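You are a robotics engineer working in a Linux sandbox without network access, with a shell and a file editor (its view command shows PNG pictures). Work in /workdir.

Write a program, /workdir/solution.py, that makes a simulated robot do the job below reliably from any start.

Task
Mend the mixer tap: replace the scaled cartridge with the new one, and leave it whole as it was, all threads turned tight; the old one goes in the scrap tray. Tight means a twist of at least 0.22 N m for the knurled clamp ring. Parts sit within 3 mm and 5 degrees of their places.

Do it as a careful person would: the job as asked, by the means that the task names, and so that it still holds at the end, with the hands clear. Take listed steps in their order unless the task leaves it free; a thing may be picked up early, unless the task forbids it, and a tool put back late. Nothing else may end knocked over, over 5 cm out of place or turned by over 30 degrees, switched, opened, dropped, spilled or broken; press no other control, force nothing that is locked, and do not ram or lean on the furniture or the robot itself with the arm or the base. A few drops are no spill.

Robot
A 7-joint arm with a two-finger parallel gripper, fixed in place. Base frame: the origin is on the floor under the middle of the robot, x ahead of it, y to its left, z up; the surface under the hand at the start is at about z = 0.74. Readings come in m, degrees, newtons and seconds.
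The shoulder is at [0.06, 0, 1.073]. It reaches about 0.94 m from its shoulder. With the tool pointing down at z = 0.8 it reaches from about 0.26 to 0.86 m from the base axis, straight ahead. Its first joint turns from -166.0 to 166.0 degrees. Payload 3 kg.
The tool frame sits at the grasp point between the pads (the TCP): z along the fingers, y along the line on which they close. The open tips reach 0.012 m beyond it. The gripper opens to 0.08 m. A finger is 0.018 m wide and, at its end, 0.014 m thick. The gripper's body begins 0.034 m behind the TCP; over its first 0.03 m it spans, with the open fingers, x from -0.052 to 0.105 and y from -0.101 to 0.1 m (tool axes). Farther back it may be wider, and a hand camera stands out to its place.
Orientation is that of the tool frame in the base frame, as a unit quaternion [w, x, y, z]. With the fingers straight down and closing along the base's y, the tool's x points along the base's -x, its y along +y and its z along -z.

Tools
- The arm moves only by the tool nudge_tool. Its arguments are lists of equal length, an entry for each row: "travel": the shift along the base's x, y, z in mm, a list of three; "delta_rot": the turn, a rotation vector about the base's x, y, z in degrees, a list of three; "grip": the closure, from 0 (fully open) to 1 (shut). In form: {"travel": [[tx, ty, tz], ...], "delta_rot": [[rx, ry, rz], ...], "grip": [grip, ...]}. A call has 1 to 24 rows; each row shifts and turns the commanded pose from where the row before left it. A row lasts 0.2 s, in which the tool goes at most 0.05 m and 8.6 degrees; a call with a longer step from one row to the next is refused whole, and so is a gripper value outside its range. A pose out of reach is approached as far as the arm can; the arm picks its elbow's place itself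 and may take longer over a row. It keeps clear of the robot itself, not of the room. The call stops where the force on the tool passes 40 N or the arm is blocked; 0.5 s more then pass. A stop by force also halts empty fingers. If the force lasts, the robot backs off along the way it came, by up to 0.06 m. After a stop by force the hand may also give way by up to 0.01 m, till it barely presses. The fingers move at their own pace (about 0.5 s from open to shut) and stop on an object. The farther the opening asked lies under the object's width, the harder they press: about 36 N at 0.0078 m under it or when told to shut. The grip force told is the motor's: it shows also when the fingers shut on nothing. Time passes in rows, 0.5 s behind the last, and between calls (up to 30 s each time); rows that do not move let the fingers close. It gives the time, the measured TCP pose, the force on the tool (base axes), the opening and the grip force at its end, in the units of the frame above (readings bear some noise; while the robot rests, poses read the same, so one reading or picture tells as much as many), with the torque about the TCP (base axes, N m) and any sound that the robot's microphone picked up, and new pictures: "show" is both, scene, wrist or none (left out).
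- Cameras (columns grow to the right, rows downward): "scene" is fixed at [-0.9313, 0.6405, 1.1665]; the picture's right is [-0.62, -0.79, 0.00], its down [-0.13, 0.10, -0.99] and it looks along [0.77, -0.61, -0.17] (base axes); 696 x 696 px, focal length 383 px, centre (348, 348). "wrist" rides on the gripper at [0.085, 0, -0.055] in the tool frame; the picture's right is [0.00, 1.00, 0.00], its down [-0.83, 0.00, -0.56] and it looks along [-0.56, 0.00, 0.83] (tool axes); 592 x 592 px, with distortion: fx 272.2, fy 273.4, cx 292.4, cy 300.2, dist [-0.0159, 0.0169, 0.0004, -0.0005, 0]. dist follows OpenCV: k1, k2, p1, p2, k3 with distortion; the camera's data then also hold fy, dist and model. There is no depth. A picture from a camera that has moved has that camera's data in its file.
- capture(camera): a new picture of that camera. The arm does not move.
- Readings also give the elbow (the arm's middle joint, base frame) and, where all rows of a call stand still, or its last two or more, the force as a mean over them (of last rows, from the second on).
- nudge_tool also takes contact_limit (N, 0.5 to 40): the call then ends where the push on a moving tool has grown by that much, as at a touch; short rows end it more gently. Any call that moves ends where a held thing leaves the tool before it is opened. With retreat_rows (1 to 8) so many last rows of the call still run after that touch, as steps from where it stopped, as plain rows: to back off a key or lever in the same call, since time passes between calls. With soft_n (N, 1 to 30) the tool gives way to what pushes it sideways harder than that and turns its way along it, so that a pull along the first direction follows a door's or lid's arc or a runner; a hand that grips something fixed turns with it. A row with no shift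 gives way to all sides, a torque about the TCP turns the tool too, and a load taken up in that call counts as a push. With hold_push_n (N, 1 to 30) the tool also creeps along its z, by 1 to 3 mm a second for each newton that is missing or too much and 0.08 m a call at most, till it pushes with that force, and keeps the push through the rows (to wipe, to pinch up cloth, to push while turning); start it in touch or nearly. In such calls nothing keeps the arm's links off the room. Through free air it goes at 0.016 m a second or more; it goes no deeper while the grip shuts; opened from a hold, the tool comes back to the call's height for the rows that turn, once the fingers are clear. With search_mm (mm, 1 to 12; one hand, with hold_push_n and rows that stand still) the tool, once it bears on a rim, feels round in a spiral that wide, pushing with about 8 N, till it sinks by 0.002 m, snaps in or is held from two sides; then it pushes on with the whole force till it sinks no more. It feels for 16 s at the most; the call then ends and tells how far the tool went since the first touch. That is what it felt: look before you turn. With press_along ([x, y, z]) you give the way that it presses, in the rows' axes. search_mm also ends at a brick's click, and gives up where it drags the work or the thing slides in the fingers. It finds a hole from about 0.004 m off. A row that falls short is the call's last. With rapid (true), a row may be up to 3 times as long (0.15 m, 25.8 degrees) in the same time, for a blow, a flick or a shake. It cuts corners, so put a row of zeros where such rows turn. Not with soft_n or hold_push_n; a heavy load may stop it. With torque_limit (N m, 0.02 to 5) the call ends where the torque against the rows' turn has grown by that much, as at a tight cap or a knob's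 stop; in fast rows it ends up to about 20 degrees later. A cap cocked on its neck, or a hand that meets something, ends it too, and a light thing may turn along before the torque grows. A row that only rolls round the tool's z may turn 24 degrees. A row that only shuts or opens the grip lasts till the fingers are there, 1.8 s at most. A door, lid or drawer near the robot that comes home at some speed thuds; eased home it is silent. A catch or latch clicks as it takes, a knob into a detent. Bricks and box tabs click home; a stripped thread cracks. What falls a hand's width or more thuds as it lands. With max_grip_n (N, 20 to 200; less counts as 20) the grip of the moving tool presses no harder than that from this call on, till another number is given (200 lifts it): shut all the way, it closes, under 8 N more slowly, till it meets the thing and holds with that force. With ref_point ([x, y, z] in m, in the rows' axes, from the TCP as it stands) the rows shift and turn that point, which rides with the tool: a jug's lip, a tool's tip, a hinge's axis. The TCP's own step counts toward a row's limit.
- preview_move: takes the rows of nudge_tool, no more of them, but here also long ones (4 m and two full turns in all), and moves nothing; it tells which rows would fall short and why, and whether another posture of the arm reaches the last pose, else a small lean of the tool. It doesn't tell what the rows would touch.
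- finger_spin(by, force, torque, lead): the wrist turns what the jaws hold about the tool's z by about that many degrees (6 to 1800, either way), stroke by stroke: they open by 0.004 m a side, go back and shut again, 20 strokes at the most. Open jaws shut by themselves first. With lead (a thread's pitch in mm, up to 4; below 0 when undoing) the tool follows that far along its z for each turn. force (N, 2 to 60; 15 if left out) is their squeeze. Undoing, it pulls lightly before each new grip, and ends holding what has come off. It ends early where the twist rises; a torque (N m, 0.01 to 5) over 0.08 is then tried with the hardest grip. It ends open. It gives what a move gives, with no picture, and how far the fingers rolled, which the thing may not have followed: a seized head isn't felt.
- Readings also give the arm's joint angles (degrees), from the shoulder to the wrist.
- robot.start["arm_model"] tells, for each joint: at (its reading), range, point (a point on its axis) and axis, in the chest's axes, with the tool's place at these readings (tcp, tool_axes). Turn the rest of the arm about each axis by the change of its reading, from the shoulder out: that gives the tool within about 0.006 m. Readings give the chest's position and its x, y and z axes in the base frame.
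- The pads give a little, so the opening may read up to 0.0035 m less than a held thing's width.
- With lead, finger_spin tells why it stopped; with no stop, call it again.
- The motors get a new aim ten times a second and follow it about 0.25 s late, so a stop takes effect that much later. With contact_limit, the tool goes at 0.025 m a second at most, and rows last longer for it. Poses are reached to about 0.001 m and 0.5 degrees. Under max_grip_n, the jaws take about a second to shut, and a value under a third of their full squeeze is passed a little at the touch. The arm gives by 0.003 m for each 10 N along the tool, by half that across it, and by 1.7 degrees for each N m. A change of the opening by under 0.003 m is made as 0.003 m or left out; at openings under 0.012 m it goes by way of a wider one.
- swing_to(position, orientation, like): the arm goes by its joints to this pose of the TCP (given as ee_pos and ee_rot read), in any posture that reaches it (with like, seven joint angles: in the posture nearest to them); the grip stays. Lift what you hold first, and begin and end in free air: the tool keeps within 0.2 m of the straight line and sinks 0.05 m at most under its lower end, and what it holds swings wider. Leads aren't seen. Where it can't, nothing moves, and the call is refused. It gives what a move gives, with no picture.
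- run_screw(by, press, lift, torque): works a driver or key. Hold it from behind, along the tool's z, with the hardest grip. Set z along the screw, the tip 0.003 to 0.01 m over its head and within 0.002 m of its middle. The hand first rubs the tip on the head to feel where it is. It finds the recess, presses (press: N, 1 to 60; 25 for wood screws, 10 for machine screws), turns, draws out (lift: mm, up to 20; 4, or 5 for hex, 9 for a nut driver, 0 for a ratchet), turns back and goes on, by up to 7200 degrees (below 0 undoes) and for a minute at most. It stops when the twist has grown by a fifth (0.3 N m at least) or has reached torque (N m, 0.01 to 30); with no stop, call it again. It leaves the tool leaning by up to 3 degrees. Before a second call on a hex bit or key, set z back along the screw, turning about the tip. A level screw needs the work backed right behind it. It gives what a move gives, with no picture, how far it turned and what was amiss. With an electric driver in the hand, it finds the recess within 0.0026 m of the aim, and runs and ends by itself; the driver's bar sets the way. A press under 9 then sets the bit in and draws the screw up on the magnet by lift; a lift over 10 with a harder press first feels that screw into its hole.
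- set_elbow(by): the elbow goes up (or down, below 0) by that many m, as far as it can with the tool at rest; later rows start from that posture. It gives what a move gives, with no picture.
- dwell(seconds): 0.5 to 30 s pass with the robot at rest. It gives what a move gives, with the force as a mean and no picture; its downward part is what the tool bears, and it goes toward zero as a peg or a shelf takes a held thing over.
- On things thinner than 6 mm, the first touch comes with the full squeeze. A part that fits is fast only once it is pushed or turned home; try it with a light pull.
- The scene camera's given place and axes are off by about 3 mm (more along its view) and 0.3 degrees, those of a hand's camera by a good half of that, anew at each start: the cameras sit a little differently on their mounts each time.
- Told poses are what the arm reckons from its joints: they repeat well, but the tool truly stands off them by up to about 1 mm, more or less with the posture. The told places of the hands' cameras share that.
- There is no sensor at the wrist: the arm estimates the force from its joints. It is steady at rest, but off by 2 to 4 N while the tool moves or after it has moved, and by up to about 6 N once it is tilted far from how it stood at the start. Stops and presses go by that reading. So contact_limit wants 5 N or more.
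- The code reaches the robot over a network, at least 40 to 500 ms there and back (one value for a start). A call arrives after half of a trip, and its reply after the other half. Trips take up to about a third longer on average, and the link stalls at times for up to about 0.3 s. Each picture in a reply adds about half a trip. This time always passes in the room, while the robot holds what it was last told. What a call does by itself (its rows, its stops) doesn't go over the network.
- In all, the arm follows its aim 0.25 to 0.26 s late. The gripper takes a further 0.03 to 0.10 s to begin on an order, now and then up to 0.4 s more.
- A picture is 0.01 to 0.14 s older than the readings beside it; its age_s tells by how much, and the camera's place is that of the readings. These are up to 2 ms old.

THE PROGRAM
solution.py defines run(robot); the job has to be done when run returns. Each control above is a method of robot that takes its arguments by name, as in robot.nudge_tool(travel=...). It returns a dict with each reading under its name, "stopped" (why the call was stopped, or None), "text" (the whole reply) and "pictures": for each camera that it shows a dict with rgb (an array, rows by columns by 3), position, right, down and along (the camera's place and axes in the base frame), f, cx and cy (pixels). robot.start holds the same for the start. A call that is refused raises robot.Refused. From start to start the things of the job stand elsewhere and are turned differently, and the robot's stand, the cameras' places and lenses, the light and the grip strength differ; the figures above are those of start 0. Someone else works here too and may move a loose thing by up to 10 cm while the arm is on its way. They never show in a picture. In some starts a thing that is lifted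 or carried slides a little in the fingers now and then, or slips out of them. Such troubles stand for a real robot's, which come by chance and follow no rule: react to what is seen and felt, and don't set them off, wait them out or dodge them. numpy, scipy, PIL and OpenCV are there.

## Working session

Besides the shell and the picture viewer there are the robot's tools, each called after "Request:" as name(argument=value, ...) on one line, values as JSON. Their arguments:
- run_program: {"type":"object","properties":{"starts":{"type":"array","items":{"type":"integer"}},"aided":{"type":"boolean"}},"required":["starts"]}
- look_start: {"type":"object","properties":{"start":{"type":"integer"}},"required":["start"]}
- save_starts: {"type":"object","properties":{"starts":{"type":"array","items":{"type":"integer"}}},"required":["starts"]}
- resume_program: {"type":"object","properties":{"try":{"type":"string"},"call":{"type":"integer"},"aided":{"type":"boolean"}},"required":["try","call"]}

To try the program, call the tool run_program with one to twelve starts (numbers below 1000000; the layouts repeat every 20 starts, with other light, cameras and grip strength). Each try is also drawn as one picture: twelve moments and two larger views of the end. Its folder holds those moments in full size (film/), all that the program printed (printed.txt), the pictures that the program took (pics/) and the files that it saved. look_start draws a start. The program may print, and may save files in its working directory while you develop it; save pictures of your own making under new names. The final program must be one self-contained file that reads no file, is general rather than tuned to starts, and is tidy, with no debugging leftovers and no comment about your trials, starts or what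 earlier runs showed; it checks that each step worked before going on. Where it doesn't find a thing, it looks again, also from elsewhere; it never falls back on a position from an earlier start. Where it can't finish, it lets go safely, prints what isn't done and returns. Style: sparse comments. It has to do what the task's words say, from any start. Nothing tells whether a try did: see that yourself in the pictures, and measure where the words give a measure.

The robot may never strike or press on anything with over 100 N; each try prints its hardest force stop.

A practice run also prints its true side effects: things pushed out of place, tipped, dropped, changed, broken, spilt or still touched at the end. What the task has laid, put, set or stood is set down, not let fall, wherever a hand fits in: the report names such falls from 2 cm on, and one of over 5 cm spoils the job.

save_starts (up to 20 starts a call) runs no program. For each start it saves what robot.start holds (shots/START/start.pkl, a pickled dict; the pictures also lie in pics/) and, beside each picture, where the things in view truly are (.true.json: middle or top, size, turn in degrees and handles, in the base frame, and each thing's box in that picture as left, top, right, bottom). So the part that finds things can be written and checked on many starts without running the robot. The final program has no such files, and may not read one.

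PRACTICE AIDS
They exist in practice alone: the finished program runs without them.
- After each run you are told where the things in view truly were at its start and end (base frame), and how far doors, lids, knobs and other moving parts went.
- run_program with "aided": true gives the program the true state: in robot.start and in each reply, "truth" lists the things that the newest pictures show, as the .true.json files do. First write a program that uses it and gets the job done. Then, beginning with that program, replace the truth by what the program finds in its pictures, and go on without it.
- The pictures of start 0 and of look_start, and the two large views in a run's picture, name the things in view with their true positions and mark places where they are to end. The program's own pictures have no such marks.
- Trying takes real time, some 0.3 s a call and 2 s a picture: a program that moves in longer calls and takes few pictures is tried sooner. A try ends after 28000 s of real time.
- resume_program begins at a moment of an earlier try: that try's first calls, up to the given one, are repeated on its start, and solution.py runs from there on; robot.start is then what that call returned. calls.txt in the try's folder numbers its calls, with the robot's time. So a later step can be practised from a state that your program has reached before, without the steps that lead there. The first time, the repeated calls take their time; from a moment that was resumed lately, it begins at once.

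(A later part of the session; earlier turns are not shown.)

```bash
cd /workdir && sed -n 1020,1520p dev/sol.py
```

```text
        rows = np.arange(len(way))
        way[:, 2] = (heights - 0.025 * abs(rows - rows[:, None])).max(1)
        return [*way, goal]

    def reachable(self, options, way, tried=()):
        """Of options (cost, hand, ...), the cheapest that the arm can reach by way(hand) and that is unlike
        the tried hands, or None."""
        tried = list(tried)
        for option in sorted(options, key=lambda entry: entry[0]):
            hand = option[1]
            if len(tried) < 60 and not any(apart(hand, other) < 0.04 and alike(hand, other, 12) for other in tried):
                if self.arm.reaches(way(hand)):
                    return option[1:]
                tried.append(hand)
        return None

    def way_in(self, hand):
        return [*self.arm.route(compose(hand, offset(z=0.04))), Arm.unwound(hand)]

    def grasp_fallen(self, part, pose, tried):
        """The grasp that has room and lets the part be turned farthest upright, and the width it closes on."""
        crowned = apart(pose, self.tap) < 0.035 and pose[2] > TABLE + 0.08
        points, own, options = self.obstacles(part), part.shape.points(pose), []
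        for hand, width in grasps(part.body, pose):
            opening = opening_for(width)
            if ground_clearance(hand, opening) < 0.0015 or clearance(hand, own, opening, width / 2 + 0.004) < 0.001:
                continue
            room = room_for(hand, points, opening, width / 2)
            if room > 0.001:
                held = compose(inverse(hand), pose)
                cost = (best_release(part, held, width)[1] + 25000 * max(0.005 - room, 0) + 500 * max(0.02 - room, 0)
                        + 10 * self.awkwardness(hand) - 300 * middle_of(part, held)[2]
                        + lean_of(hand) * (1 if crowned else 0.1))
                options.append((cost, hand, width))
        return self.reachable(options, self.way_in, tried)

    def drag_for(self, part, pose, tried):
        """Where the shut fingers bear on a hemmed-in part to drag it into the open, and their travel."""
        points, own, middle, options = self.obstacles(part), part.shape.points(pose), middle_of(part, pose), []
        foot, top = own[:, 2].min(), own[np.linalg.norm(own - middle, axis=1) < 0.03, 2].max()
        low, tall = (cKDTree(points[points[:, 2] > min(foot + rise, TABLE + 0.1), :2]) for rise in (0.004, 0.03))
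        for way, shift in itertools.product(turn(np.arange(0, 360, 20)[:, None]).apply(X), (0, 0.009, 0.016)):
            track = (middle + np.outer((0, 0.025, 0.05), way))[:, :2]
            low_gaps, tall_gaps = low.query(track)[0], tall.query(track)[0]
            if low_gaps.min() < min(low_gaps[0] - 0.003, 0.026):
                continue
            crowding = max(0.1 - tall_gaps[-1], 0) + max(0.05 - low_gaps[-1], 0) + shift
            for hand in touches(np.r_[(middle + shift * way)[:2], top - 0.006]):
                if clearance(hand, points, 0) > 0.002 and ground_clearance(hand, 0) > 0.004:
                    room = min(room_for(step, points, 0) for step in (hand, hand + offset(*(0.05 * way))))
                    if room > 0.002:
                        cost = 1000 * crowding + 3000 * max(0.01 - room, 0) + 10 * self.awkwardness(hand)
                        options.append((cost + lean_of(hand) / 10, hand, 0.05 * way))
        return self.reachable(options, self.way_in, tried)

    def grasp_for(self, view, part):
        pose, points = self.loose[part], self.obstacles(part)

        def cost(hand):
            tips = clutter(view, upright(hand, pose[2], hand[3]), FINGERTIPS) * (part.shape is not CARTRIDGE)
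            return self.strain(hand, points) + 10 * tips + part.keyed * abs(wrap(hand[3] - pose[3])) / 100

        yaws = range(-40, 41, 10) if part.keyed else range(0, 360, 10)
        return min((compose(pose, offset(z=part.grip, yaw=yaw)) for yaw in yaws), key=cost)

    def over_tray(self):
        """The pose that stands the old cartridge in the tray, leaning no more than the reach asks for."""
        spot = compose(upright(self.tray, TABLE + 0.004, bearing(self.tray)), offset(-0.022))
        for pitch in (0, 10, 15, 20, 25, 35):
            hand = compose(compose(spot, offset(pitch=-pitch)), offset(z=OLD.grip))
            beyond = hand + np.r_[turn(hand[3]).apply(0.015 * X), 0, 0, 0]
            if self.arm.reaches(self.arm.route(beyond)):
                return hand
        raise Failure('the scrap tray is out of reach')

    def scrapped(self):
        self.check_tray()
        x, y, z = local(self.tray, middle_of(OLD, self.loose[OLD]))
        return abs(x) < 0.055 and abs(y) < 0.065 and z < 0.042

    # ------------------------------------------------------------ handling

    def shut_on(self, width):
        self.arm.set_grip(1.0)
        self.span = width
        if abs(self.arm.width - width) > 0.004:
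            raise Lost

    def carry(self, part, held):
        self.part, self.held = part, held
        self.arm.lift(np.clip(CARRY - self.arm.pose[2], 0.005, 0.035))
        self.look()

    def let_go(self, grip=0.0):
        self.part = None
        self.arm.set_grip(grip)

    def sits_well(self):
        slip = place(self.held, self.part.grip * Z)
        return lean_of(self.held) < 6 and abs(slip[0]) < 0.007 and abs(slip[2]) < 0.007

    def hand_for(self, pose):
        return compose(pose, inverse(self.held))

    def pick(self, part):
        arm = self.arm
        for _ in range(6):
            hand = self.grasp_for(self.locate(part), part)
            if clearance(hand, self.obstacles(part)) < 0.004:
                self.retrieve(part, hemmed_in=True)
                continue
            arm.cross(hand + offset(z=0.045))
            pose = refit(self.look(), part, self.loose[part])
            if pose is None:
                continue
            pose[2] = max(pose[2], self.tap[2])
            if not part.keyed:
                pose[3] = hand[3]
            self.loose[part] = pose
            hand = upright(pose, pose[2] + part.grip, hand[3])
            arm.go(hand + offset(z=0.035))
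            arm.go(hand, 0.005, contact_limit=12)
            seen = refit(self.look(), part, pose)
            if arm.pose[2] - hand[2] < 0.003 and seen is not None and apart(seen, hand) < 0.004:
                self.shut_on(part.width)
                held = compose(inverse(arm.pose), seen)
                return self.carry(part, held * [1, 0, 1, 1, 1, 1])
        raise Failure(f'the {part.name} could not be picked up')

    def set_down(self, hand, floor):
        """Lowers the hand till the held part stands on the floor, and leaves it there."""
        def lowered(gap):
            lowest = self.part.shape.points(compose(hand, self.held))[:, 2].min()
            return hand + offset(z=floor + gap - lowest)

        self.arm.follow(self.way_to(lowered(0.035)))
        self.look()
        self.arm.go(lowered(0.002), 0.005, contact_limit=12)
        self.arm.press(4, 8)
        left = compose(self.arm.pose, self.held)
        self.arm.lift(0.001)
        self.let_go(0.4 if self.part.shape is CARTRIDGE else 0.0)
        self.arm.lift(0.05)
        self.arm.grip = 0.0
        return left

    def park(self, spot):
        part = self.part
        self.loose[part] = left = self.set_down(self.hand_for(spot), spot[2])
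        pose = spot_part(self.look(), part, left, 0.06)
        if pose is None:
            self.locate(part)
        else:
            self.loose[part] = pose

    def measure_fallen(self):
        view = self.arm.look()
        if abs(self.arm.width - self.span) > 0.006:
            raise Lost
        seeds = [compose(hand, self.held) for hand in around(view.hand, 4, 0, 4, 0, 10)]
        seen, support = best_fit(view, self.part.body.core, seeds, (2, 2, 2, 0, 3, 3), (6, 4, 3, 2))
        if support > 0.45:
            self.held = compose(inverse(view.hand), seen)

    def take_fallen(self, part, hand, width):
        arm, near = self.arm, compose(hand, offset(z=0.04))
        with suppress(Failure):
            arm.cross(near)
            arm.go(hand, 0.004, contact_limit=10)
        if np.linalg.norm(arm.pose[:3] - hand[:3]) > 0.004:
            raise Lost
        self.shut_on(width)
        self.part, self.held = part, compose(inverse(arm.pose), self.loose[part])
        arm.go(near, 0.006)
        self.measure_fallen()

    def lay_down(self, bench):
        """Lowers the held part to a free spot near by, turned towards upright."""
        arm, part, points = self.arm, self.part, self.obstacles(self.part)
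        release = best_release(part, self.held, self.span)[0]
        lying = lean_of(compose(release, self.held)) > 60
        next_hand = release * [1, 1, 1, 1, -1, -1] if lying else offset(z=part.grip)
        options = []
        for cost, spot in self.free_spots(bench, part, [release, next_hand], range(0, 360, 20)):
            hand = Arm.unwound(compose(spot, release))
            if room_for(hand, points, opening_for(self.span)) > 0.012:
                options.append((cost + 10 * apart(hand, arm.pose) + abs(hand[3] - arm.pose[3]) / 150, hand))
        choice = self.reachable(options, self.way_to)
        if choice is None:
            raise Failure(f'there is no place to put the {part.name}')
        target = compose(choice[0], self.held)
        arm.follow(self.way_to(choice[0] + offset(z=0.02)))
        self.measure_fallen()
        hand = self.hand_for(target)
        hand[2] += max(0.0015 - ground_clearance(hand, self.span), 0)
        arm.go(hand + offset(z=0.014), 0.005)
        arm.go(hand + offset(z=-0.002), 0.002, contact_limit=6)

    def back_off(self):
        self.arm.go(compose(self.arm.pose, offset(z=0.04)), 0.005)
        self.arm.rise()
        self.arm.grip = 0.0

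    def turn_over(self, part, tried):
        """Moves a fallen part one step nearer to standing; False if no grasp has room."""
        arm, bench = self.arm, self.look_from(-0.17, 0)
        choice = self.grasp_fallen(part, self.loose[part], tried)
        if choice is None:
            return False
        hand, width = choice
        tried.append(hand)
        arm.grip = ajar = 1 - opening_for(width) / OPENING
        with suppress(Lost):
            self.take_fallen(part, hand, width)
            self.lay_down(bench)
            self.loose[part] = compose(arm.pose, self.held)
            tried.clear()
        self.let_go(ajar)
        self.back_off()
        return True

    def drag_free(self, part, tried):
        """Drags a fallen part gently towards open bench; False if the hand cannot get at it."""
        arm, choice = self.arm, self.drag_for(part, self.loose[part], tried)
        if choice is None:
            return False
        hand, travel = choice
        tried[:] = [hand]
        arm.set_grip(1.0)
        with suppress(Failure):
            arm.cross(compose(hand, offset(z=0.04)))
            arm.go(hand + offset(z=0.012), 0.004, contact_limit=8)
            if not arm.go(hand + offset(z=-0.018), 0.002, contact_limit=6):
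                arm.press(5, 4)
                arm.go(arm.pose + offset(*travel), 0.003, hold_push_n=5, press_along=[0, 0, -1])
                self.loose[part] = self.loose[part] + offset(*(0.6 * travel))
        arm.lift(0.01)
        self.back_off()
        return True

    def retrieve(self, part, hemmed_in=False):
        """Finds a part that has fallen and stands it where it can be picked up; False if it is left in the scrap."""
        tried = []
        for _ in range(20):
            self.loose[part] = pose = self.find_fallen(part)
            standing, points = upright(pose, pose[2], pose[3]), self.obstacles(part)
            yaws = range(-40, 41, 10) if part is LEVER else range(0, 360, 10)
            strain = min(self.strain(compose(standing, offset(z=part.grip, yaw=yaw)), points) for yaw in yaws)
            if lean_of(pose) < 6 and pose[2] < TABLE + 0.007 and strain < 3 and not hemmed_in:
                self.loose[part] = standing
                return True
            hemmed_in = False
            if not (len(tried) < 3 and self.turn_over(part, tried) or self.drag_free(part, tried)):
                break
        if part is OLD and self.scrapped():
            return False
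        raise Failure(f'the {part.name} could not be stood up again')

    def scrap(self):
        """Stands the held old cartridge in the scrap tray."""
        for _ in range(4):
            hand, last = self.over_tray(), self.tray
            self.arm.cross(hand + offset(z=CARRY - hand[2]))
            self.check_tray()
            if apart(self.tray, last) < 0.01:
                break
        self.loose[OLD] = self.set_down(hand, TABLE + 0.004)

    # ------------------------------------------------------------ work on the tap

    def grasp_on_tap(self, part, off):
        hand = self.seat(part) + offset(z=off[2] + part.grip)
        if not self.arm.go(hand, 0.005, contact_limit=15):
            self.arm.go(hand, 0.005, contact_limit=20)
        if self.arm.pose[2] - hand[2] > 0.004:
            raise Lost
        self.shut_on(part.width)

    def regrip_ring(self, roll):
        """Takes a fresh, centred hold on the ring at that roll of the wrist; gives its height over its seat."""
        arm = self.arm
        self.let_go(0.25)
        arm.twist(arm.roll - roll, step=22)
        off = self.on_tap(RING)
        if off is None:
            raise Lost
        arm.go(upright(self.tap, self.seat(RING)[2] + off[2] + RING.grip, arm.pose[3]), 0.005)
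        self.shut_on(RING.width)
        return off[2]

    def comes_off(self):
        arm, before = self.arm, self.arm.pose[2]
        arm.lift(0.005, 0.002)
        free = arm.pose[2] - before > 0.0035
        if not free:
            arm.lift(-0.005)
        return free

    def unscrew(self):
        arm = self.arm
        for stroke in range(9):
            rise = self.regrip_ring(ROLL_HIGH)
            if stroke == 0 and rise > 0.003 and self.comes_off():
                return
            arm.twist(arm.roll - ROLL_LOW, THREAD_LEAD, torque_limit=0.35 if rise > 0.003 else 2)
            if rise > 0.002 and self.comes_off():
                return
        raise Failure('the clamp ring does not come off')

    def is_tight(self, idle):
        """Turns on slowly and feels the twist over its idle reading: the pads slip on a tight ring."""
        twists = []
        for _ in range(8):
            self.arm.twist(-5)
            twists.append(self.arm.reply['torque'][2] - idle)
            if sum(twist > 0.55 for twist in twists) > 1:
                return True
        return np.mean(sorted(twists)[-3:]) > 0.38 and np.mean(twists) > 0.2

    def screw_down(self):
        arm, idle = self.arm, []
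        for _ in range(12):
            rise = self.regrip_ring(ROLL_LOW)
            idle.append(arm.reply['torque'][2])
            stroke = arm.roll - (ROLL_HIGH - 40)
            if rise > 0.0038:
                arm.twist(stroke, hold_push_n=5)
                idle.append(arm.reply['torque'][2])
            elif arm.twist(stroke, THREAD_LEAD, 5 if rise < 0.0012 else 12, torque_limit=0.3) and rise > 0.0005:
                idle.append(arm.reply['torque'][2])
            elif rise < 0.0018 and self.is_tight(np.median(idle)):
                return True
        return False

    def take_off(self, part, off):
        if part is RING:
            self.arm.go(self.seat(part) + offset(z=off[2] + part.grip), 0.005, contact_limit=15)
            self.unscrew()
        else:
            self.grasp_on_tap(part, off)
        self.arm.lift(0.02, 0.005)
        self.carry(part, offset(z=-part.grip))

    def align(self, strict):
        """Brings the held part just over its place; False if strict and it has slid too far in the fingers."""
        arm, part = self.arm, self.part
        goal = self.hand_for(self.tap + offset(z=part.poised))
        arm.follow(self.way_to(goal + offset(z=0.02)))
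        for gap in (0.012, 0, 0, 0, 0, None):
            self.watch_tap()
            if strict and not self.sits_well():
                return False
            goal = self.hand_for(self.tap + offset(z=part.poised))
            miss = compose(arm.pose, self.held) - self.tap - offset(z=part.poised)
            if gap is None or math.hypot(*miss[:2]) < 0.35 * MM and abs(miss[2]) < 2 * MM and abs(wrap(miss[3])) < 1:
                return True
            # Coming from above each time keeps the joints' friction the same.
            arm.go(goal + offset(z=0.008 + gap), 0.01)
            arm.lift(-0.008, 0.004)

    def insert(self, strict):
        """Lets the held part sink into its place under a light push; False if it does not."""
        arm, part = self.arm, self.part

        def sunk():
            return compose(arm.pose, self.held)[2] - self.seat(part)[2] < (0.0062 if part is RING else 0.005)

        for _ in range(3):
            if not self.align(strict):
                return False
            arm.press(7, 24 if part is NEW else 14, soft_n=5)
            if not sunk():
                arm.press(10, 4, search_mm=3)
            if sunk():
                self.part = None
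                return True
        return False

    def push_home(self, force):
        self.arm.press(force, 16, soft_n=5)
        self.arm.press(2, 10, soft_n=3)

    def is_home(self, part):
        self.let_go()
        self.arm.lift(0.035)
        self.arm.go(self.seat(part) + offset(z=part.grip + 0.045))
        off = self.on_tap(part)
        return off is not None and off[2] < 0.001 and abs(off[3]) < 4

    # ------------------------------------------------------------ steps

    def prepare(self):
        self.find_tap()
        self.calibrate()
        self.find_tray()
        self.find_spare()
        self.first_views = self.overview()
        self.spares = spot_spares_tray(self.first_views[0], self.loose[NEW])
        self.leaflet = spot_leaflet(self.first_views, self.tap)

    def remove(self, part):
        self.fitted.remove(part)
        for _ in range(7):
            try:
                spot = None if part is OLD else self.free_spot(part)
                off = self.inspect(part)
                if off is not None:
                    self.take_off(part, off)
                elif self.retrieve(part) and part is OLD:
                    self.pick(part)
                else:
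                    return
                if part is not OLD:
                    return self.park(spot)
                self.scrap()
                if self.scrapped():
                    return
            except Lost:
                self.let_go()
        raise Failure(f'the {part.name} could not be removed')

    def install(self, part):
        off = None
        for attempt in range(9):
            try:
                self.arm.snapped = False
                placed = off is not None and part not in self.loose and abs(off[3]) < 4
                if placed:
                    self.grasp_on_tap(part, off)
                else:
                    if off is None:
                        self.pick(part)
                    else:
                        self.take_off(part, off)
                    off = None
                    if not self.insert(strict=attempt < 4):
                        self.park(self.loose[part] if part in self.loose else self.free_spot(part))
                        continue
                self.loose.pop(part, None)
                if part is RING:
                    fast = self.screw_down()
                else:
                    self.push_home(min(part.push + 4 * placed, 30))
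                    fast = self.arm.snapped or part is NEW or placed
                if self.is_home(part) and fast:
                    self.fitted.append(part)
                    return
            except Lost:
                self.let_go()
            off = self.inspect(part)
            if off is None:
                self.retrieve(part)
        raise Failure(f'the {part.name} could not be fitted')

    def withdraw(self):
        """Puts down what is held, if it can, and takes the hand clear."""
        if self.part is not None:
            with suppress(Failure, Lost):
                self.set_down(self.free_spot(self.part), TABLE)
        self.let_go()
        self.arm.lift(max(TABLE + 0.3 - self.arm.pose[2], 0.01))


def run(robot):
    job = Job(robot)
    steps = [('find the tap, the scrap tray and the new cartridge', job.prepare)]
    steps += [(f'remove the {part.name}', partial(job.remove, part)) for part in (LEVER, SHROUD, RING, OLD)]
    steps += [(f'fit the {part.name}', partial(job.install, part)) for part in (NEW, RING, SHROUD, LEVER)]
    try:
        while steps:
            steps[0][1]()
            steps.pop(0)
        print('The tap is mended.')
    except Exception as trouble:
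        print(f'Stopped: {trouble}. Not done: {"; ".join(name for name, _ in steps)}.')
    try:
        job.withdraw()
    except (Lost, robot.Refused) as trouble:
        print(f'The hand could not be taken clear: {trouble}')
```

```bash
cd /workdir && ls; cat dev/x5.py; cat dev/hook.py; cat dev/ed.py; cat dev/brief.sh; cat dev/rec.sh; ls runs 2>/dev/null | tail -8
```

```text
dev
pics
runs
shots
solution.py
start0

# pretends that the tap was moved: spoils the stored pose at some steps
_rng = np.random.default_rng(5); _done = set()
def _spoil(j, key):
    if key not in _done:
        _done.add(key); a = _rng.uniform(0, 6.3); j.tap = compose(j.tap, offset(0.06 * math.cos(a), 0.06 * math.sin(a), yaw=_rng.uniform(-15, 15))); _p('SPOIL', key)
_inspect0 = Job.inspect
def _inspect(self, part):
    if part in (LEVER, RING, OLD): _spoil(self, part.name)
    return _inspect0(self, part)
Job.inspect = _inspect
_align0 = Job.align
def _align(self, strict):
    _spoil(self, 'align' + self.part.name)
    return _align0(self, strict)
Job.align = _align


# ================================================================ DEV HOOK
import pickle as _pk, sys as _sys, traceback as _tb
_LOG = []; _depth = [0]; _job = [None]; _last = [0]
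def _f(v):
    if isinstance(v, Part): return v.name
    if isinstance(v, np.ndarray) and v.shape == (6,): return '[%.1f %.1f %.1f y%.1f %.1f %.1f]' % (*(v[:3] * 1000), *v[3:])
    if isinstance(v, (float, np.floating)): return '%.4f' % v
    if isinstance(v, View): return 'view'
    if isinstance(v, tuple): return '(' + ' '.join(map(_f, v)) + ')'
    if isinstance(v, list): return 'list%d' % len(v)
    if callable(v) or isinstance(v, Shape): return '.'
    return str(v)
_NAME = {'lever': 'mixer lever', 'shroud': 'mixer shroud', 'clamp ring': 'knurled clamp ring', 'old cartridge': 'scaled cartridge', 'new cartridge': 'new cartridge'}
def _truth(part):
    j = _job[0]
    for t in j.arm.reply.get('truth', []):
        if t['name'] == _NAME[part.name]: return 'TRUE %s tilt %s' % (np.round(local(j.tap, np.array(t['centre'])) * 1000).astype(int), t['tilt'])
    return ''
def _p(*a): print('%6.1f' % _job[0].arm.reply['time'], ' ' * _depth[0] + ' '.join(map(str, a)))
_bf = best_fit
def best_fit(*a, **k):
    r = _bf(*a, **k); _last[0] = r[1]; return r
_look0 = Arm.look
def _look(self):
    v = _look0(self); j = _job[0]; fr = _sys._getframe(1); names = []
    while fr and len(names) < 12:
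        if fr.f_code.co_name not in ('w', 'look', '<lambda>'): names.append(fr.f_code.co_name)
        fr = fr.f_back
    o = self.reply
    _LOG.append(dict(tag='/'.join(names[:3]), o={k: x for k, x in o.items() if k not in ('pictures', 'truth', 'text')}, cam={k: x for k, x in o['pictures']['wrist'].items() if k != 'rgb'},
                     truth=o.get('truth', []), mount=self.mount, tap=j.tap, held=j.held, part=j.part and j.part.name, loose={p.name: q for p, q in j.loose.items()}, tray=j.tray))
    _pk.dump(_LOG, open('log.pkl', 'wb')); return v
Arm.look = _look
_note0 = Arm.note
def _note(self, reply):
    _note0(self, reply)
    if _job[0] and (reply['stopped'] or reply.get('heard') or 'out of reach' in reply['text']): _p('!', str(reply['stopped'])[:70], reply.get('heard'), 'OUT OF REACH' * ('out of reach' in reply['text']), _f(self.pose), reply['wrist_force'])
Arm.note = _note
def _wrap(cls, name, pre=False, extra=lambda s: ''):
    f = getattr(cls, name) if cls else globals()[name]
    def w(*a, **k):
        args = ' '.join(_f(x) for x in a[1:]) + ''.join(' %s=%s' % (n, x) for n, x in k.items() if n != 'press_along')
        if pre: _p(name, args)
        _depth[0] += pre
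        try: r = f(*a, **k)
        except Exception as e:
            _depth[0] -= pre; _p(name, 'raised', repr(e), 'w', _job[0].arm.width); raise
        _depth[0] -= pre
        if not pre or r is not None or extra(a[0]): _p(name, '' if pre else args, '->', _f(r), extra(a[0]))
        return r
    if cls: setattr(cls, name, w)
    else: globals()[name] = w
_sup = lambda s: 'sup %.2f #%d' % (_last[0], len(_LOG))
for _n in ('remove', 'install', 'pick', 'park', 'scrap', 'take_off', 'insert', 'screw_down', 'find_tap', 'withdraw', 'retrieve', 'turn_over', 'drag_free'): _wrap(Job, _n, True)
for _n in ('spot_tap', 'spot_spares_tray', 'spot_leaflet', 'spot_part', 'spot_tray', 'refit'): _wrap(None, _n, False, _sup)
for _n in ('grasp_fallen', 'drag_for', 'free_spot', 'grasp_for', 'over_tray', 'set_down', 'is_home', 'scrapped', 'comes_off'): _wrap(Job, _n)
_wrap(Job, 'on_tap', False, lambda s: _sup(s) + ' tap ' + _f(s.tap))
_wrap(Job, 'calibrate', False, lambda s: _f(s.tap) + ' mount ' + _f(s.arm.mount))
_wrap(Job, 'measure_held', False, lambda s: _f(s.held) + _sup(s) + ' w %.4f' % s.arm.width)
_wrap(Job, 'align', False, lambda s: 'miss ' + _f(compose(inverse(s.tap + offset(z=s.part.poised)), compose(s.arm.pose, s.held))))
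_wrap(Job, 'shut_on', False, lambda s: 'w %.4f gf %.1f' % (s.arm.width, s.arm.reply['grasp_force']) + (' ' + _J(s)) * (lean_of(s.arm.pose) > 5))
_wrap(Arm, 'press', False, lambda s: 'F %s ' % s.reply['wrist_force'] + (_f(compose(inverse(_job[0].tap), compose(s.pose, _job[0].held)))))
_survey0 = Job.survey
def _survey(self, part, centre):
    q, s = _survey0(self, part, centre)
    _p('survey', part.name, 'at', np.round(local(self.tap, centre) * 1000).astype(int), '->', q is not None and '%s lean %.0f' % (np.round(local(self.tap, middle_of(part, q)) * 1000).astype(int), lean_of(q)), 'sup %.2f #%d' % (s, len(_LOG)), _truth(part))
    return q, s
Job.survey = _survey
_J = lambda s: 'J %s hand %s lean %.0f F %s' % (s.arm.reply['joint angles'], _f(s.arm.pose), lean_of(s.arm.pose), s.arm.reply['wrist_force'])
_wrap(Job, 'take_fallen', False, lambda s: 'held ' + _f(s.held) + ' #%d' % len(_LOG))
_wrap(Job, 'measure_fallen', False, lambda s: _f(s.held) + _sup(s) + ' lean %.0f ' % lean_of(compose(s.arm.pose, s.held)) + _truth(s.part))
_wrap(Job, 'lay_down', False, lambda s: _J(s) + ' part lean %.0f low %.1f' % (lean_of(compose(s.arm.pose, s.held)), 1000 * (s.part.shape.points(compose(s.arm.pose, s.held))[:, 2].min() - TABLE)))
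_straighten0 = Arm.straighten
def _straighten(self):
    j = self.reply['joint angles']; _straighten0(self)
    if j != self.reply['joint angles']: _p('straightened', j, '->', self.reply['joint angles'], self.reply['text'][:100] * bool(self.reply['stopped']))
Arm.straighten = _straighten
_follow0 = Arm.follow
def _follow(self, way):
    if _job[0].part: _p('follow', ' '.join('%.0f' % (1000 * (h[2] - TABLE)) for h in way), 'far %.0f turn %.0f' % (1000 * apart(way[0], way[-1]), way[-1][3] - way[0][3]))
    return _follow0(self, way)
Arm.follow = _follow
_tw = []
_twist0 = Arm.twist
def _twist(self, by, *a, **k):
    y = self.pose[3]; r = _twist0(self, by, *a, **k)
    if by == -5: _tw.append(self.reply['torque'][2])
    elif self.grip == 1: _p('twist %.0f of %.0f' % (self.pose[3] - y, by), 'F', self.reply['wrist_force'], 'T', self.reply['torque'][2])
    return r
Arm.twist = _twist
_wrap(Job, "is_tight", False, lambda s: (str(_tw), _tw.clear())[0])
_init0 = Job.__init__
def _init(self, robot):
    _init0(self, robot); _job[0] = self
Job.__init__ = _init
_run0 = run
def run(robot):
    try: _run0(robot)
    except Exception: _tb.print_exc(file=_sys.stdout)
    print('END t=%.0f pics=%d' % (_job[0].arm.reply['time'], len(_LOG)))
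    print(' ' * 3000)
s=open('/workdir/dev/sol.py').read()
def rep(a,b,n=1):
    global s
    assert s.count(a)==n,(s.count(a),a); s=s.replace(a,b)
def between(a,b,new):
    global s
    i=s.index(a); j=s.index(b,i); s=s[:i]+new+s[j:]
def done(): open('/workdir/dev/sol.py','w').write(s)
for r in "$@"; do echo "== $r"; grep -h "!\|raised\|is_tight\|is_home.*False\|-> None sup\|Stopped\|mended\|END\|Trace\|Error\|search_mm\|insert  -> False" /workdir/runs/$r/printed.txt | grep -v "None pop\|spot_tap" | cut -c1-170; done
for r in "$@"; do echo "== $r"; grep -h "!\|raised\|is_tight\|is_home.*False\|-> None sup\|Stopped\|mended\|END\|Trace\|Error\|search_mm\|insert  -> False\|DROP\|straightened\|drag_for\|survey\|comes_off\|fallen\|lay_down\|shut_on.* J " /workdir/runs/$r/printed.txt | grep -v "None pop\|spot_tap\|None \(snap\|click\)" | cut -c1-230; done
034_start56
034_start57
034_start58
034_start59
035_start53
036_start21
036_start25
036_start29
```

```bash
cd /workdir && diff dev/sol_v3e.py dev/sol.py; ls dev | head -150
```

```text
410c410,412
< def spot_tap(view, shape, least):
---
> def spot_tap(view, least, earlier=None):
>     """The pose of the whole tap or, given an earlier pose to tell front from back, of its stand; or None."""
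>     shape = WHOLE_TAP if earlier is None else STAND
420c422,423
<     seeds = [seed for seed in seeds if view.shows(shape.points(seed)).mean() > 0.8]
---
>     seeds = [seed for seed in seeds
>              if view.shows(shape.points(seed)).mean() > 0.8 and (earlier is None or alike(seed, earlier, 90))]
798c801
<         self.tap = self.tray = self.spares = self.leaflet = self.first_views = None
---
>         self.tap = self.site = self.tray = self.spares = self.leaflet = self.first_views = None
809c812
<             guess = spot_tap(arm.look(), WHOLE_TAP, 0.5)
---
>             guess = spot_tap(arm.look(), 0.5)
812c815
<                 self.tap = spot_tap(arm.look(), WHOLE_TAP, 0.6)
---
>                 self.tap = spot_tap(arm.look(), 0.6)
827c830
<         self.arm.mount = views[0].mount
---
>         self.arm.mount, self.site = views[0].mount, self.tap
829,830c832,834
<     def look_from(self, x, y, height=0.31):
<         self.arm.cross(compose(self.tap, offset(x, y, height)))
---
>     def look_from(self, x, y):
>         """Looks down from a place that is fixed to where the tap first stood."""
>         self.arm.cross(compose(self.site, offset(x, y, 0.31)))
920,927c924,938
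<     def measure_tap(self, view):
<         for reach in (3, 9):
<             seeds = around(self.tap, reach, reach, 0, reach)
<             pose, support = best_fit(view, STAND, seeds, (reach, reach, 0, 2, 0, 0), (reach + 1, 3, 2, 2))
<             if support > 0.55:
<                 self.tap = pose
<                 return
<         raise Failure('the tap is not where it was')
---
>     def watch_tap(self):
>         """Measures the tap in a new picture and gives that; if the tap has been moved, the hand follows it."""
>         for _ in range(3):
>             view = self.look()
>             for reach in (3, 9):
>                 seeds = around(self.tap, reach, reach, 0, reach)
>                 pose, support = best_fit(view, STAND, seeds, (reach, reach, 0, 2, 0, 0), (reach + 1, 3, 2, 2))
>                 if support > 0.55:
>                     self.tap = pose
>                     return view
>             station = compose(inverse(self.tap), self.arm.pose)
>             pose = self.search('tap', partial(spot_tap, least=0.6, earlier=self.tap), 1)
>             self.tap = upright(pose, self.tap[2], pose[3])
>             self.arm.cross(compose(self.tap, station) + offset(z=0.015))
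>         raise Failure('the tap could not be measured')
947,948c958
<         view = self.look()
<         self.measure_tap(view)
---
>         view = self.watch_tap()
1117a1128,1130
>             if clearance(hand, self.obstacles(part)) < 0.004:
>                 self.retrieve(part, hemmed_in=True)
>                 continue
1247c1260
<     def retrieve(self, part):
---
>     def retrieve(self, part, hemmed_in=False):
1255c1268
<             if lean_of(pose) < 6 and pose[2] < TABLE + 0.007 and strain < 3:
---
>             if lean_of(pose) < 6 and pose[2] < TABLE + 0.007 and strain < 3 and not hemmed_in:
1257a1271
>             hemmed_in = False
1355c1369
<             self.measure_tap(self.look())
---
>             self.watch_tap()
aided.py
base.py
brief.sh
build.sh
build3.sh
build4.sh
d1.py
d2.py
d3.py
d4.py
d5.py
d6.py
d7.py
e1.py
e10.py
e2.py
e3.py
e4.py
e5.py
e6.py
e7.py
e8.py
e9.py
ed.py
f0.py
f1.py
f2.py
f3.py
f4.py
f5.py
f6.py
f7.py
f8.py
g1.py
g2.py
g3.py
g4.py
g5.py
g6.py
g7.py
g8.py
h1.py
h2.py
h3.py
h4.py
h5.py
h6.py
hook.py
i1.py
i2.py
i3.py
i4.py
lay.py
logs.py
mkres.py
mont.py
mount.pkl
mount2.pkl
off.py
pick.py
rec.sh
sol.py
sol_v1.py
sol_v2a.py
sol_v2b.py
sol_v3a.py
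sol_v3b.py
sol_v3c.py
sol_v3d.py
sol_v3e.py
t1.py
t2.py
t3.py
t4.py
t5.py
t6.py
t7.py
t8.py
t9.py
vis.py
x1.py
x2.py
x3.py
x4.py
x5.py
```

```bash
cd /workdir && grep -n "SPOIL\|spot_tap\|Stopped\|mended\|END" runs/036_start25/printed.txt | cut -c1-200; echo; grep -n "SPOIL\|spot_tap\|Stopped\|mended\|END" runs/036_start21/printed.txt | cut -c1-200; echo; grep -n "SPOIL\|spot_tap\|Stopped\|mended\|END" runs/036_start29/printed.txt | cut -c1-200
```

```text
2:   0.8  spot_tap 0.5000 -> [213.2 -615.2 740.0 y315.1 0.0 0.0] sup 0.77 #1
3:   5.8  spot_tap 0.6000 -> [214.6 -615.0 740.0 y315.2 0.0 0.0] sup 0.70 #2
11:  46.0  SPOIL lever
12:  52.3  spot_tap  least=0.6 earlier=[ 1.88067599e-01 -6.71443330e-01  7.40119476e-01  3.24483841e+02
40: 109.9  SPOIL clamp ring
41: 117.0  spot_tap  least=0.6 earlier=[ 1.65782657e-01 -5.78807774e-01  7.40119476e-01  3.08571060e+02
71: 208.7  SPOIL old cartridge
72: 219.3  spot_tap  least=0.6 earlier=[ 2.67057540e-01 -6.42023011e-01  7.40119476e-01  3.11700528e+02
98: 265.7   SPOIL alignnew cartridge
103: 273.4   spot_tap  least=0.6 earlier=[ 1.99570258e-01 -5.58064267e-01  7.40119476e-01  3.01453402e+02
128: 322.9   SPOIL alignclamp ring
133: 333.6   spot_tap  least=0.6 earlier=[ 2.65690148e-01 -6.44121593e-01  7.40119476e-01  3.30116534e+02
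177: 452.4   SPOIL alignshroud
182: 461.7   spot_tap  least=0.6 earlier=[ 1.53547682e-01 -6.27729929e-01  7.40119476e-01  3.06892370e+02
207: 507.6   SPOIL alignlever
212: 514.8   spot_tap  least=0.6 earlier=[ 1.90224678e-01 -5.61505680e-01  7.40119476e-01  3.29174581e+02
216: 519.4   spot_tap  least=0.6 earlier=[ 1.90224678e-01 -5.61505680e-01  7.40119476e-01  3.29174581e+02
220: 523.8   spot_tap  least=0.6 earlier=[ 1.90224678e-01 -5.61505680e-01  7.40119476e-01  3.29174581e+02
252:Stopped: the lever was not found. Not done: fit the lever.
255:END t=852 pics=133

2:   0.9  spot_tap 0.5000 -> None sup 0.38 #1
3:   6.2  spot_tap 0.5000 -> [286.5 687.5 740.0 y89.8 0.0 0.0] sup 0.73 #2
4:  10.3  spot_tap 0.6000 -> [286.4 687.4 740.0 y89.4 0.0 0.0] sup 0.73 #3
12:  56.0  SPOIL lever
13:  63.5  spot_tap  least=0.6 earlier=[ 0.34190804  0.70702025  0.7405836  99.00349301  0.          0.        ] -> [287.0 685.5 740.0 y90.3 0.0 0.0] sup 0.82 #15
40: 130.2  SPOIL clamp ring
41: 138.9  spot_tap  least=0.6 earlier=[ 0.2917072   0.62628959  0.7405836  83.39555686  0.          0.        ] -> [287.3 685.8 740.0 y90.0 0.0 0.0] sup 0.84 #27
70: 242.7  SPOIL old cartridge
71: 254.4  spot_tap  least=0.6 earlier=[ 0.26526726  0.74260672  0.7405836  86.39329055  0.          0.        ] -> [287.5 685.7 740.0 y90.1 0.0 0.0] sup 0.84 #38
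96: 307.0   SPOIL alignnew cartridge
101: 314.7   spot_tap  least=0.6 earlier=[ 0.25310976  0.63519006  0.7405836  76.205686    0.          0.        ] -> [287.2 685.4 740.0 y90.0 0.0 0.0] sup 0.82 #49
125: 371.7   SPOIL alignclamp ring
130: 383.3   spot_tap  least=0.6 earlier=[  0.26764446   0.74303587   0.7405836  104.77124878   0.
194: 562.2   SPOIL alignshroud
199: 572.7   spot_tap  least=0.6 earlier=[ 0.33485157  0.65181373  0.7405836  81.98913755  0.          0.        ] -> [287.2 685.3 740.0 y90.0 0.0 0.0] sup 0.84 #91
227: 635.9   SPOIL alignlever
232: 645.5   spot_tap  least=0.6 earlier=[  0.26216773   0.63062409   0.7405836  104.11686589   0.
236: 650.7   spot_tap  least=0.6 earlier=[  0.26216773   0.63062409   0.7405836  104.11686589   0.
240: 655.6   spot_tap  least=0.6 earlier=[  0.26216773   0.63062409   0.7405836  104.11686589   0.
244: 660.5   spot_tap  least=0.6 earlier=[  0.26216773   0.63062409   0.7405836  104.11686589   0.
261:The tap is mended.
263:END t=702 pics=115

2:   0.8  spot_tap 0.5000 -> [748.3 218.9 740.0 y44.5 0.0 0.0] sup 0.62 #1
3:   6.8  spot_tap 0.6000 -> [755.0 213.3 740.0 y45.1 0.0 0.0] sup 0.70 #2
11:  47.5  SPOIL lever
12:  54.0  spot_tap  least=0.6 earlier=[ 0.81216981  0.18820698  0.74041183 54.35442807  0.          0.        ] -> [756.8 211.9 740.0 y46.0 0.0 0.0] sup 0.75 #14
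39: 111.8  SPOIL clamp ring
40: 119.3  spot_tap  least=0.6 earlier=[ 0.71957056  0.16614615  0.74041183 38.5831015   0.          0.        ] -> [756.8 211.3 740.0 y44.9 0.0 0.0] sup 0.80 #26
69: 211.9  SPOIL old cartridge
70: 221.8  spot_tap  least=0.6 earlier=[ 0.78349068  0.267327    0.74041183 41.46061191  0.          0.        ] -> [756.8 210.8 740.0 y45.0 0.0 0.0] sup 0.81 #37
95: 267.8   SPOIL alignnew cartridge
100: 275.7   spot_tap  least=0.6 earlier=[ 0.69842064  0.19958058  0.74041183 31.1524245   0.          0.        ] -> [756.8 211.0 740.0 y45.0 0.0 0.0] sup 0.78 #48
123: 321.7   SPOIL alignclamp ring
128: 331.9   spot_tap  least=0.6 earlier=[ 0.7849867   0.26563068  0.74041183 59.90639052  0.          0.        ] -> [756.5 211.0 740.0 y44.9 0.0 0.0] sup 0.80 #60
242:Stopped: the clamp ring could not be fitted. Not done: fit the clamp ring; fit the shroud; fit the lever.
244:END t=598 pics=107
```

```bash
cd /workdir && grep -n -A75 "SPOIL alignclamp" runs/036_start29/printed.txt | cut -c1-220; cat dev/logs.py dev/mkres.py; ls runs/036_start29 runs/036_start29/pics | head -20
```

```text
123: 321.7   SPOIL alignclamp ring
124- 321.7   follow 57 64 72 79 86 94 101 116 116 124 131 139 164 181 181 181 168 far 276 turn 20
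125- 326.9   measure_held view -> None [0.3 -0.3 -22.7 y-0.3 0.1 -0.4]sup 0.36 #59 w 0.0401
126- 326.9   follow 187 201 214 228 242 256 269 283 297 310 310 far 254 turn -15
127- 331.9   measure_held view -> None [0.3 -0.3 -22.7 y-0.3 0.1 -0.4]sup 0.38 #60 w 0.0401
128- 331.9   spot_tap  least=0.6 earlier=[ 0.7849867   0.26563068  0.74041183 59.90639052  0.          0.        ] -> [756.5 211.0 740.0 y44.9 0.0 0.0] sup 0.80 #60
129- 331.9   follow 310 295 280 264 249 233 218 202 187 183 far 218 turn 0
130- 338.0   measure_held view -> None [5.7 0.4 -24.2 y-0.3 0.0 -13.4]sup 0.42 #61 w 0.0401
131- 338.0   align True -> False miss [3.4 0.2 33.0 y0.4 -0.0 -13.0]
132- 338.0  insert  -> False 
133- 338.0  park [644.2 27.4 740.4 y40.0 0.0 0.0]
134- 338.0   follow 187 187 187 187 162 137 126 120 120 119 94 79 69 60 60 far 215 turn -5
135- 342.6   measure_held view -> None [-3.4 0.3 -25.7 y-0.4 -0.0 -13.2]sup 0.40 #62 w 0.0401
136- 347.4   press 4 8 -> None F [-1.4, 1.1, 2.6] [-219.8 -50.9 2.7 y-4.9 0.3 0.4]
137- 350.3   set_down [644.5 27.1 765.3 y40.3 -8.7 10.2] 0.7404 -> [637.0 21.5 743.1 y39.9 -0.0 0.5] 
138- 351.1   spot_part clamp ring [637.0 21.5 743.1 y39.9 -0.0 0.5] 0.0600 -> [645.6 28.4 740.7 y0.0 0.0 0.0] sup 0.10 #63
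139- 351.1  pick clamp ring
140- 355.2   spot_part clamp ring [645.6 28.4 740.7 y0.0 0.0 0.0] 0.1400 -> [646.5 28.5 744.1 y0.0 0.0 0.0] sup 0.26 #64
141- 355.2   grasp_for view clamp ring -> [646.5 28.5 765.1 y40.0 0.0 0.0] 
142- 359.1   refit clamp ring [646.5 28.5 744.1 y0.0 0.0 0.0] -> [646.2 29.0 740.2 y0.0 0.0 0.0] sup 0.66 #65
143- 363.0   refit clamp ring [646.2 29.0 740.4 y40.0 0.0 0.0] -> [645.8 28.3 740.5 y40.0 0.0 0.0] sup 0.56 #66
144- 364.1   shut_on 0.0410 -> None w 0.0401 gf 27.8
145- 365.9   measure_held view -> None [0.5 -0.0 -22.4 y0.5 0.7 -10.1]sup 0.59 #67 w 0.0401
146- 365.9  insert  strict=True
147- 365.9   follow 58 65 73 93 118 118 118 118 132 157 182 181 181 181 168 far 217 turn 5
148- 371.2   measure_held view -> None [-0.1 0.1 -22.2 y0.5 0.6 -9.2]sup 0.65 #68 w 0.0401
149- 371.2   align True -> False miss [-0.1 1.2 20.8 y-0.2 -0.2 0.7]
150- 371.2  insert  -> False 
151- 371.2  park [646.2 29.0 740.4 y40.0 0.0 0.0]
152- 371.2   follow 181 181 181 181 156 131 117 115 115 115 90 74 66 57 57 far 215 turn -5
153- 376.1   measure_held view -> None [-0.1 -0.2 -21.9 y0.5 0.6 -8.8]sup 0.61 #69 w 0.0401
154- 380.9   press 4 8 -> None F [-0.9, -0.1, 2.2] [-208.1 -51.4 2.5 y-5.1 0.1 0.1]
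155- 383.8   set_down [648.9 31.4 762.3 y39.5 -6.3 6.7] 0.7404 -> [646.7 29.1 742.9 y40.0 -0.0 0.1] 
156- 384.6   spot_part clamp ring [646.7 29.1 742.9 y40.0 -0.0 0.1] 0.0600 -> [647.1 29.6 740.6 y0.0 0.0 0.0] sup 0.15 #70
157- 384.6  pick clamp ring
158- 388.5   spot_part clamp ring [647.1 29.6 740.6 y0.0 0.0 0.0] 0.1400 -> [647.8 29.3 742.8 y0.0 0.0 0.0] sup 0.25 #71
159- 388.5   grasp_for view clamp ring -> [647.8 29.3 763.8 y50.0 0.0 0.0] 
160- 392.5   refit clamp ring [647.8 29.3 742.8 y0.0 0.0 0.0] -> [647.2 29.8 740.5 y0.0 0.0 0.0] sup 0.67 #72
161- 396.4   refit clamp ring [647.2 29.8 740.5 y50.0 0.0 0.0] -> [647.7 29.5 740.5 y50.0 0.0 0.0] sup 0.55 #73
162- 398.0   shut_on 0.0410 -> None w 0.0410 gf 27.4
163- 399.8   measure_held view -> None [0.8 0.4 -21.7 y0.1 0.4 -10.0]sup 0.59 #74 w 0.0410
164- 399.8  insert  strict=True
165- 399.8   follow 57 65 73 92 117 117 117 117 131 156 181 181 180 180 167 far 217 turn -5
166- 405.1   measure_held view -> None [0.2 0.0 -21.4 y0.1 0.1 -9.1]sup 0.61 #75 w 0.0410
167- 405.1   align True -> False miss [-0.9 -1.2 20.2 y0.2 -0.3 1.3]
168- 405.1  insert  -> False 
169- 405.1  park [647.2 29.8 740.5 y50.0 0.0 0.0]
170- 405.1   follow 180 180 180 163 138 121 114 114 114 89 75 65 56 56 far 213 turn 5
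171- 410.3   measure_held view -> None [-0.5 0.2 -21.0 y0.1 0.4 -8.8]sup 0.61 #76 w 0.0410
172- 415.0   press 4 8 -> None F [-1.6, -0.8, 3.8] [-207.2 -52.1 0.1 y5.0 0.1 -0.1]
173- 418.4   set_down [649.2 32.3 761.6 y49.9 -7.0 5.7] 0.7405 -> [647.7 29.6 740.6 y50.0 0.1 -0.0] 
174- 419.1   spot_part clamp ring [647.7 29.6 740.6 y50.0 0.1 -0.0] 0.0600 -> [648.2 30.9 740.9 y0.0 0.0 0.0] sup 0.28 #77
175- 419.1  pick clamp ring
176- 423.1   spot_part clamp ring [648.2 30.9 740.9 y0.0 0.0 0.0] 0.1400 -> [648.9 30.8 744.1 y0.0 0.0 0.0] sup 0.26 #78
177- 423.1   grasp_for view clamp ring -> [648.9 30.8 765.1 y50.0 0.0 0.0] 
178- 427.0   refit clamp ring [648.9 30.8 744.1 y0.0 0.0 0.0] -> [648.5 31.2 740.4 y0.0 0.0 0.0] sup 0.67 #79
179- 430.7   refit clamp ring [648.5 31.2 740.4 y50.0 0.0 0.0] -> [649.0 31.0 740.3 y50.0 0.0 0.0] sup 0.53 #80
180- 432.5   shut_on 0.0410 -> None w 0.0410 gf 27.5
181- 434.5   measure_held view -> None [0.9 -0.2 -21.3 y0.1 0.3 -10.3]sup 0.59 #81 w 0.0410
182- 434.5  insert  strict=True
183- 434.5   follow 56 64 73 92 117 117 117 117 131 156 181 180 180 180 167 far 215 turn -5
184- 439.9   measure_held view -> None [0.1 -0.7 -21.2 y0.1 -0.1 -9.4]sup 0.61 #82 w 0.0410
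185- 439.9   align True -> False miss [-0.4 -0.5 20.2 y-0.1 -0.1 1.2]
186- 439.9  insert  -> False 
187- 439.9  park [648.5 31.2 740.4 y50.0 0.0 0.0]
188- 439.9   follow 180 180 180 162 137 120 114 114 114 89 74 65 56 56 far 212 turn 5
189- 445.0   measure_held view -> None [0.0 -0.0 -20.8 y0.1 0.1 -9.2]sup 0.63 #83 w 0.0410
190- 449.3   press 4 8 -> None F [-0.4, 0.5, 3.2] [-205.0 -51.1 0.2 y4.8 -0.2 -0.1]
191- 452.2   set_down [650.2 34.1 761.3 y49.9 -7.1 6.1] 0.7404 -> [649.3 31.4 740.6 y50.0 -0.1 -0.2] 
192- 453.0   spot_part clamp ring [649.3 31.4 740.6 y50.0 -0.1 -0.2] 0.0600 -> [649.6 32.2 741.0 y0.0 0.0 0.0] sup 0.10 #84
193- 453.0  pick clamp ring
194- 457.0   spot_part clamp ring [649.6 32.2 741.0 y0.0 0.0 0.0] 0.1400 -> [650.2 32.3 742.6 y0.0 0.0 0.0] sup 0.26 #85
195- 457.0   grasp_for view clamp ring -> [650.2 32.3 763.6 y50.0 0.0 0.0] 
196- 460.9   refit clamp ring [650.2 32.3 742.6 y0.0 0.0 0.0] -> [649.9 32.4 740.6 y0.0 0.0 0.0] sup 0.66 #86
197- 464.8   refit clamp ring [649.9 32.4 740.6 y50.0 0.0 0.0] -> [653.8 37.5 737.6 y50.0 0.0 0.0] sup 0.53 #87
198- 469.3   spot_part clamp ring [649.9 32.4 740.6 y50.0 0.0 0.0] 0.1400 -> [650.7 32.4 743.7 y0.0 0.0 0.0] sup 0.27 #88
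import pickle,glob,os,json,numpy as np,cv2
def load(run):
    L=pickle.load(open(f'/workdir/runs/{run}/log.pkl','rb'))
    fs=sorted(glob.glob(f'/workdir/runs/{run}/pics/*_wrist.png'))
    pos=[np.array(json.load(open(f[:-3]+'json'))['position']) for f in fs]; k=int('mount' in L[0])
    for e in L:
        while np.abs(pos[k]-e['cam']['position']).max()>2e-4: k+=1
        e['file']=fs[k]; k+=1; e['T']={t['name']:t for t in e['truth']}
    return L
def rgb(e): return cv2.imread(e['file'])[...,::-1].copy()
"""usage: mkres.py RUN N FITTED BODYFILE  -> solution.py that restores the job from log entry N"""
import sys,pickle,numpy as np
run,n,fitted,body=sys.argv[1:5]
e=pickle.load(open(f'/workdir/runs/{run}/log.pkl','rb'))[int(n)-1]
K={'lever':'LEVER','shroud':'SHROUD','clamp ring':'RING','old cartridge':'OLD','new cartridge':'NEW'}
A=lambda v:'np.array(%r)'%np.array(v).tolist()
s=open('/workdir/dev/sol.py').read()+open('/workdir/dev/hook.py').read()
s+=f'''
def _run0(robot):
    j=Job(robot); j.arm.mount={A(e['mount'])}; j.site=j.tap={A(e['tap'])}; j.tray={A(e['tray'])}; j.fitted=[{fitted}]
    j.loose={{{', '.join(K[k]+': '+A(v) for k,v in e['loose'].items())}}}
    j.first_views=j.overview(); j.leaflet=spot_leaflet(j.first_views,j.tap); j.spares=spot_spares_tray(j.first_views[0],j.loose.get(NEW,j.tap))
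'''+''.join('    '+l for l in open(body))
open('/workdir/solution.py','w').write(s)
runs/036_start29:
calls.txt
film
film.png
log.pkl
pics
printed.txt
solution.py

runs/036_start29/pics:
000_scene.json
000_scene.png
000_wrist.json
000_wrist.png
001_wrist.json
001_wrist.png
004_wrist.json
004_wrist.png
007_wrist.json
007_wrist.png
```

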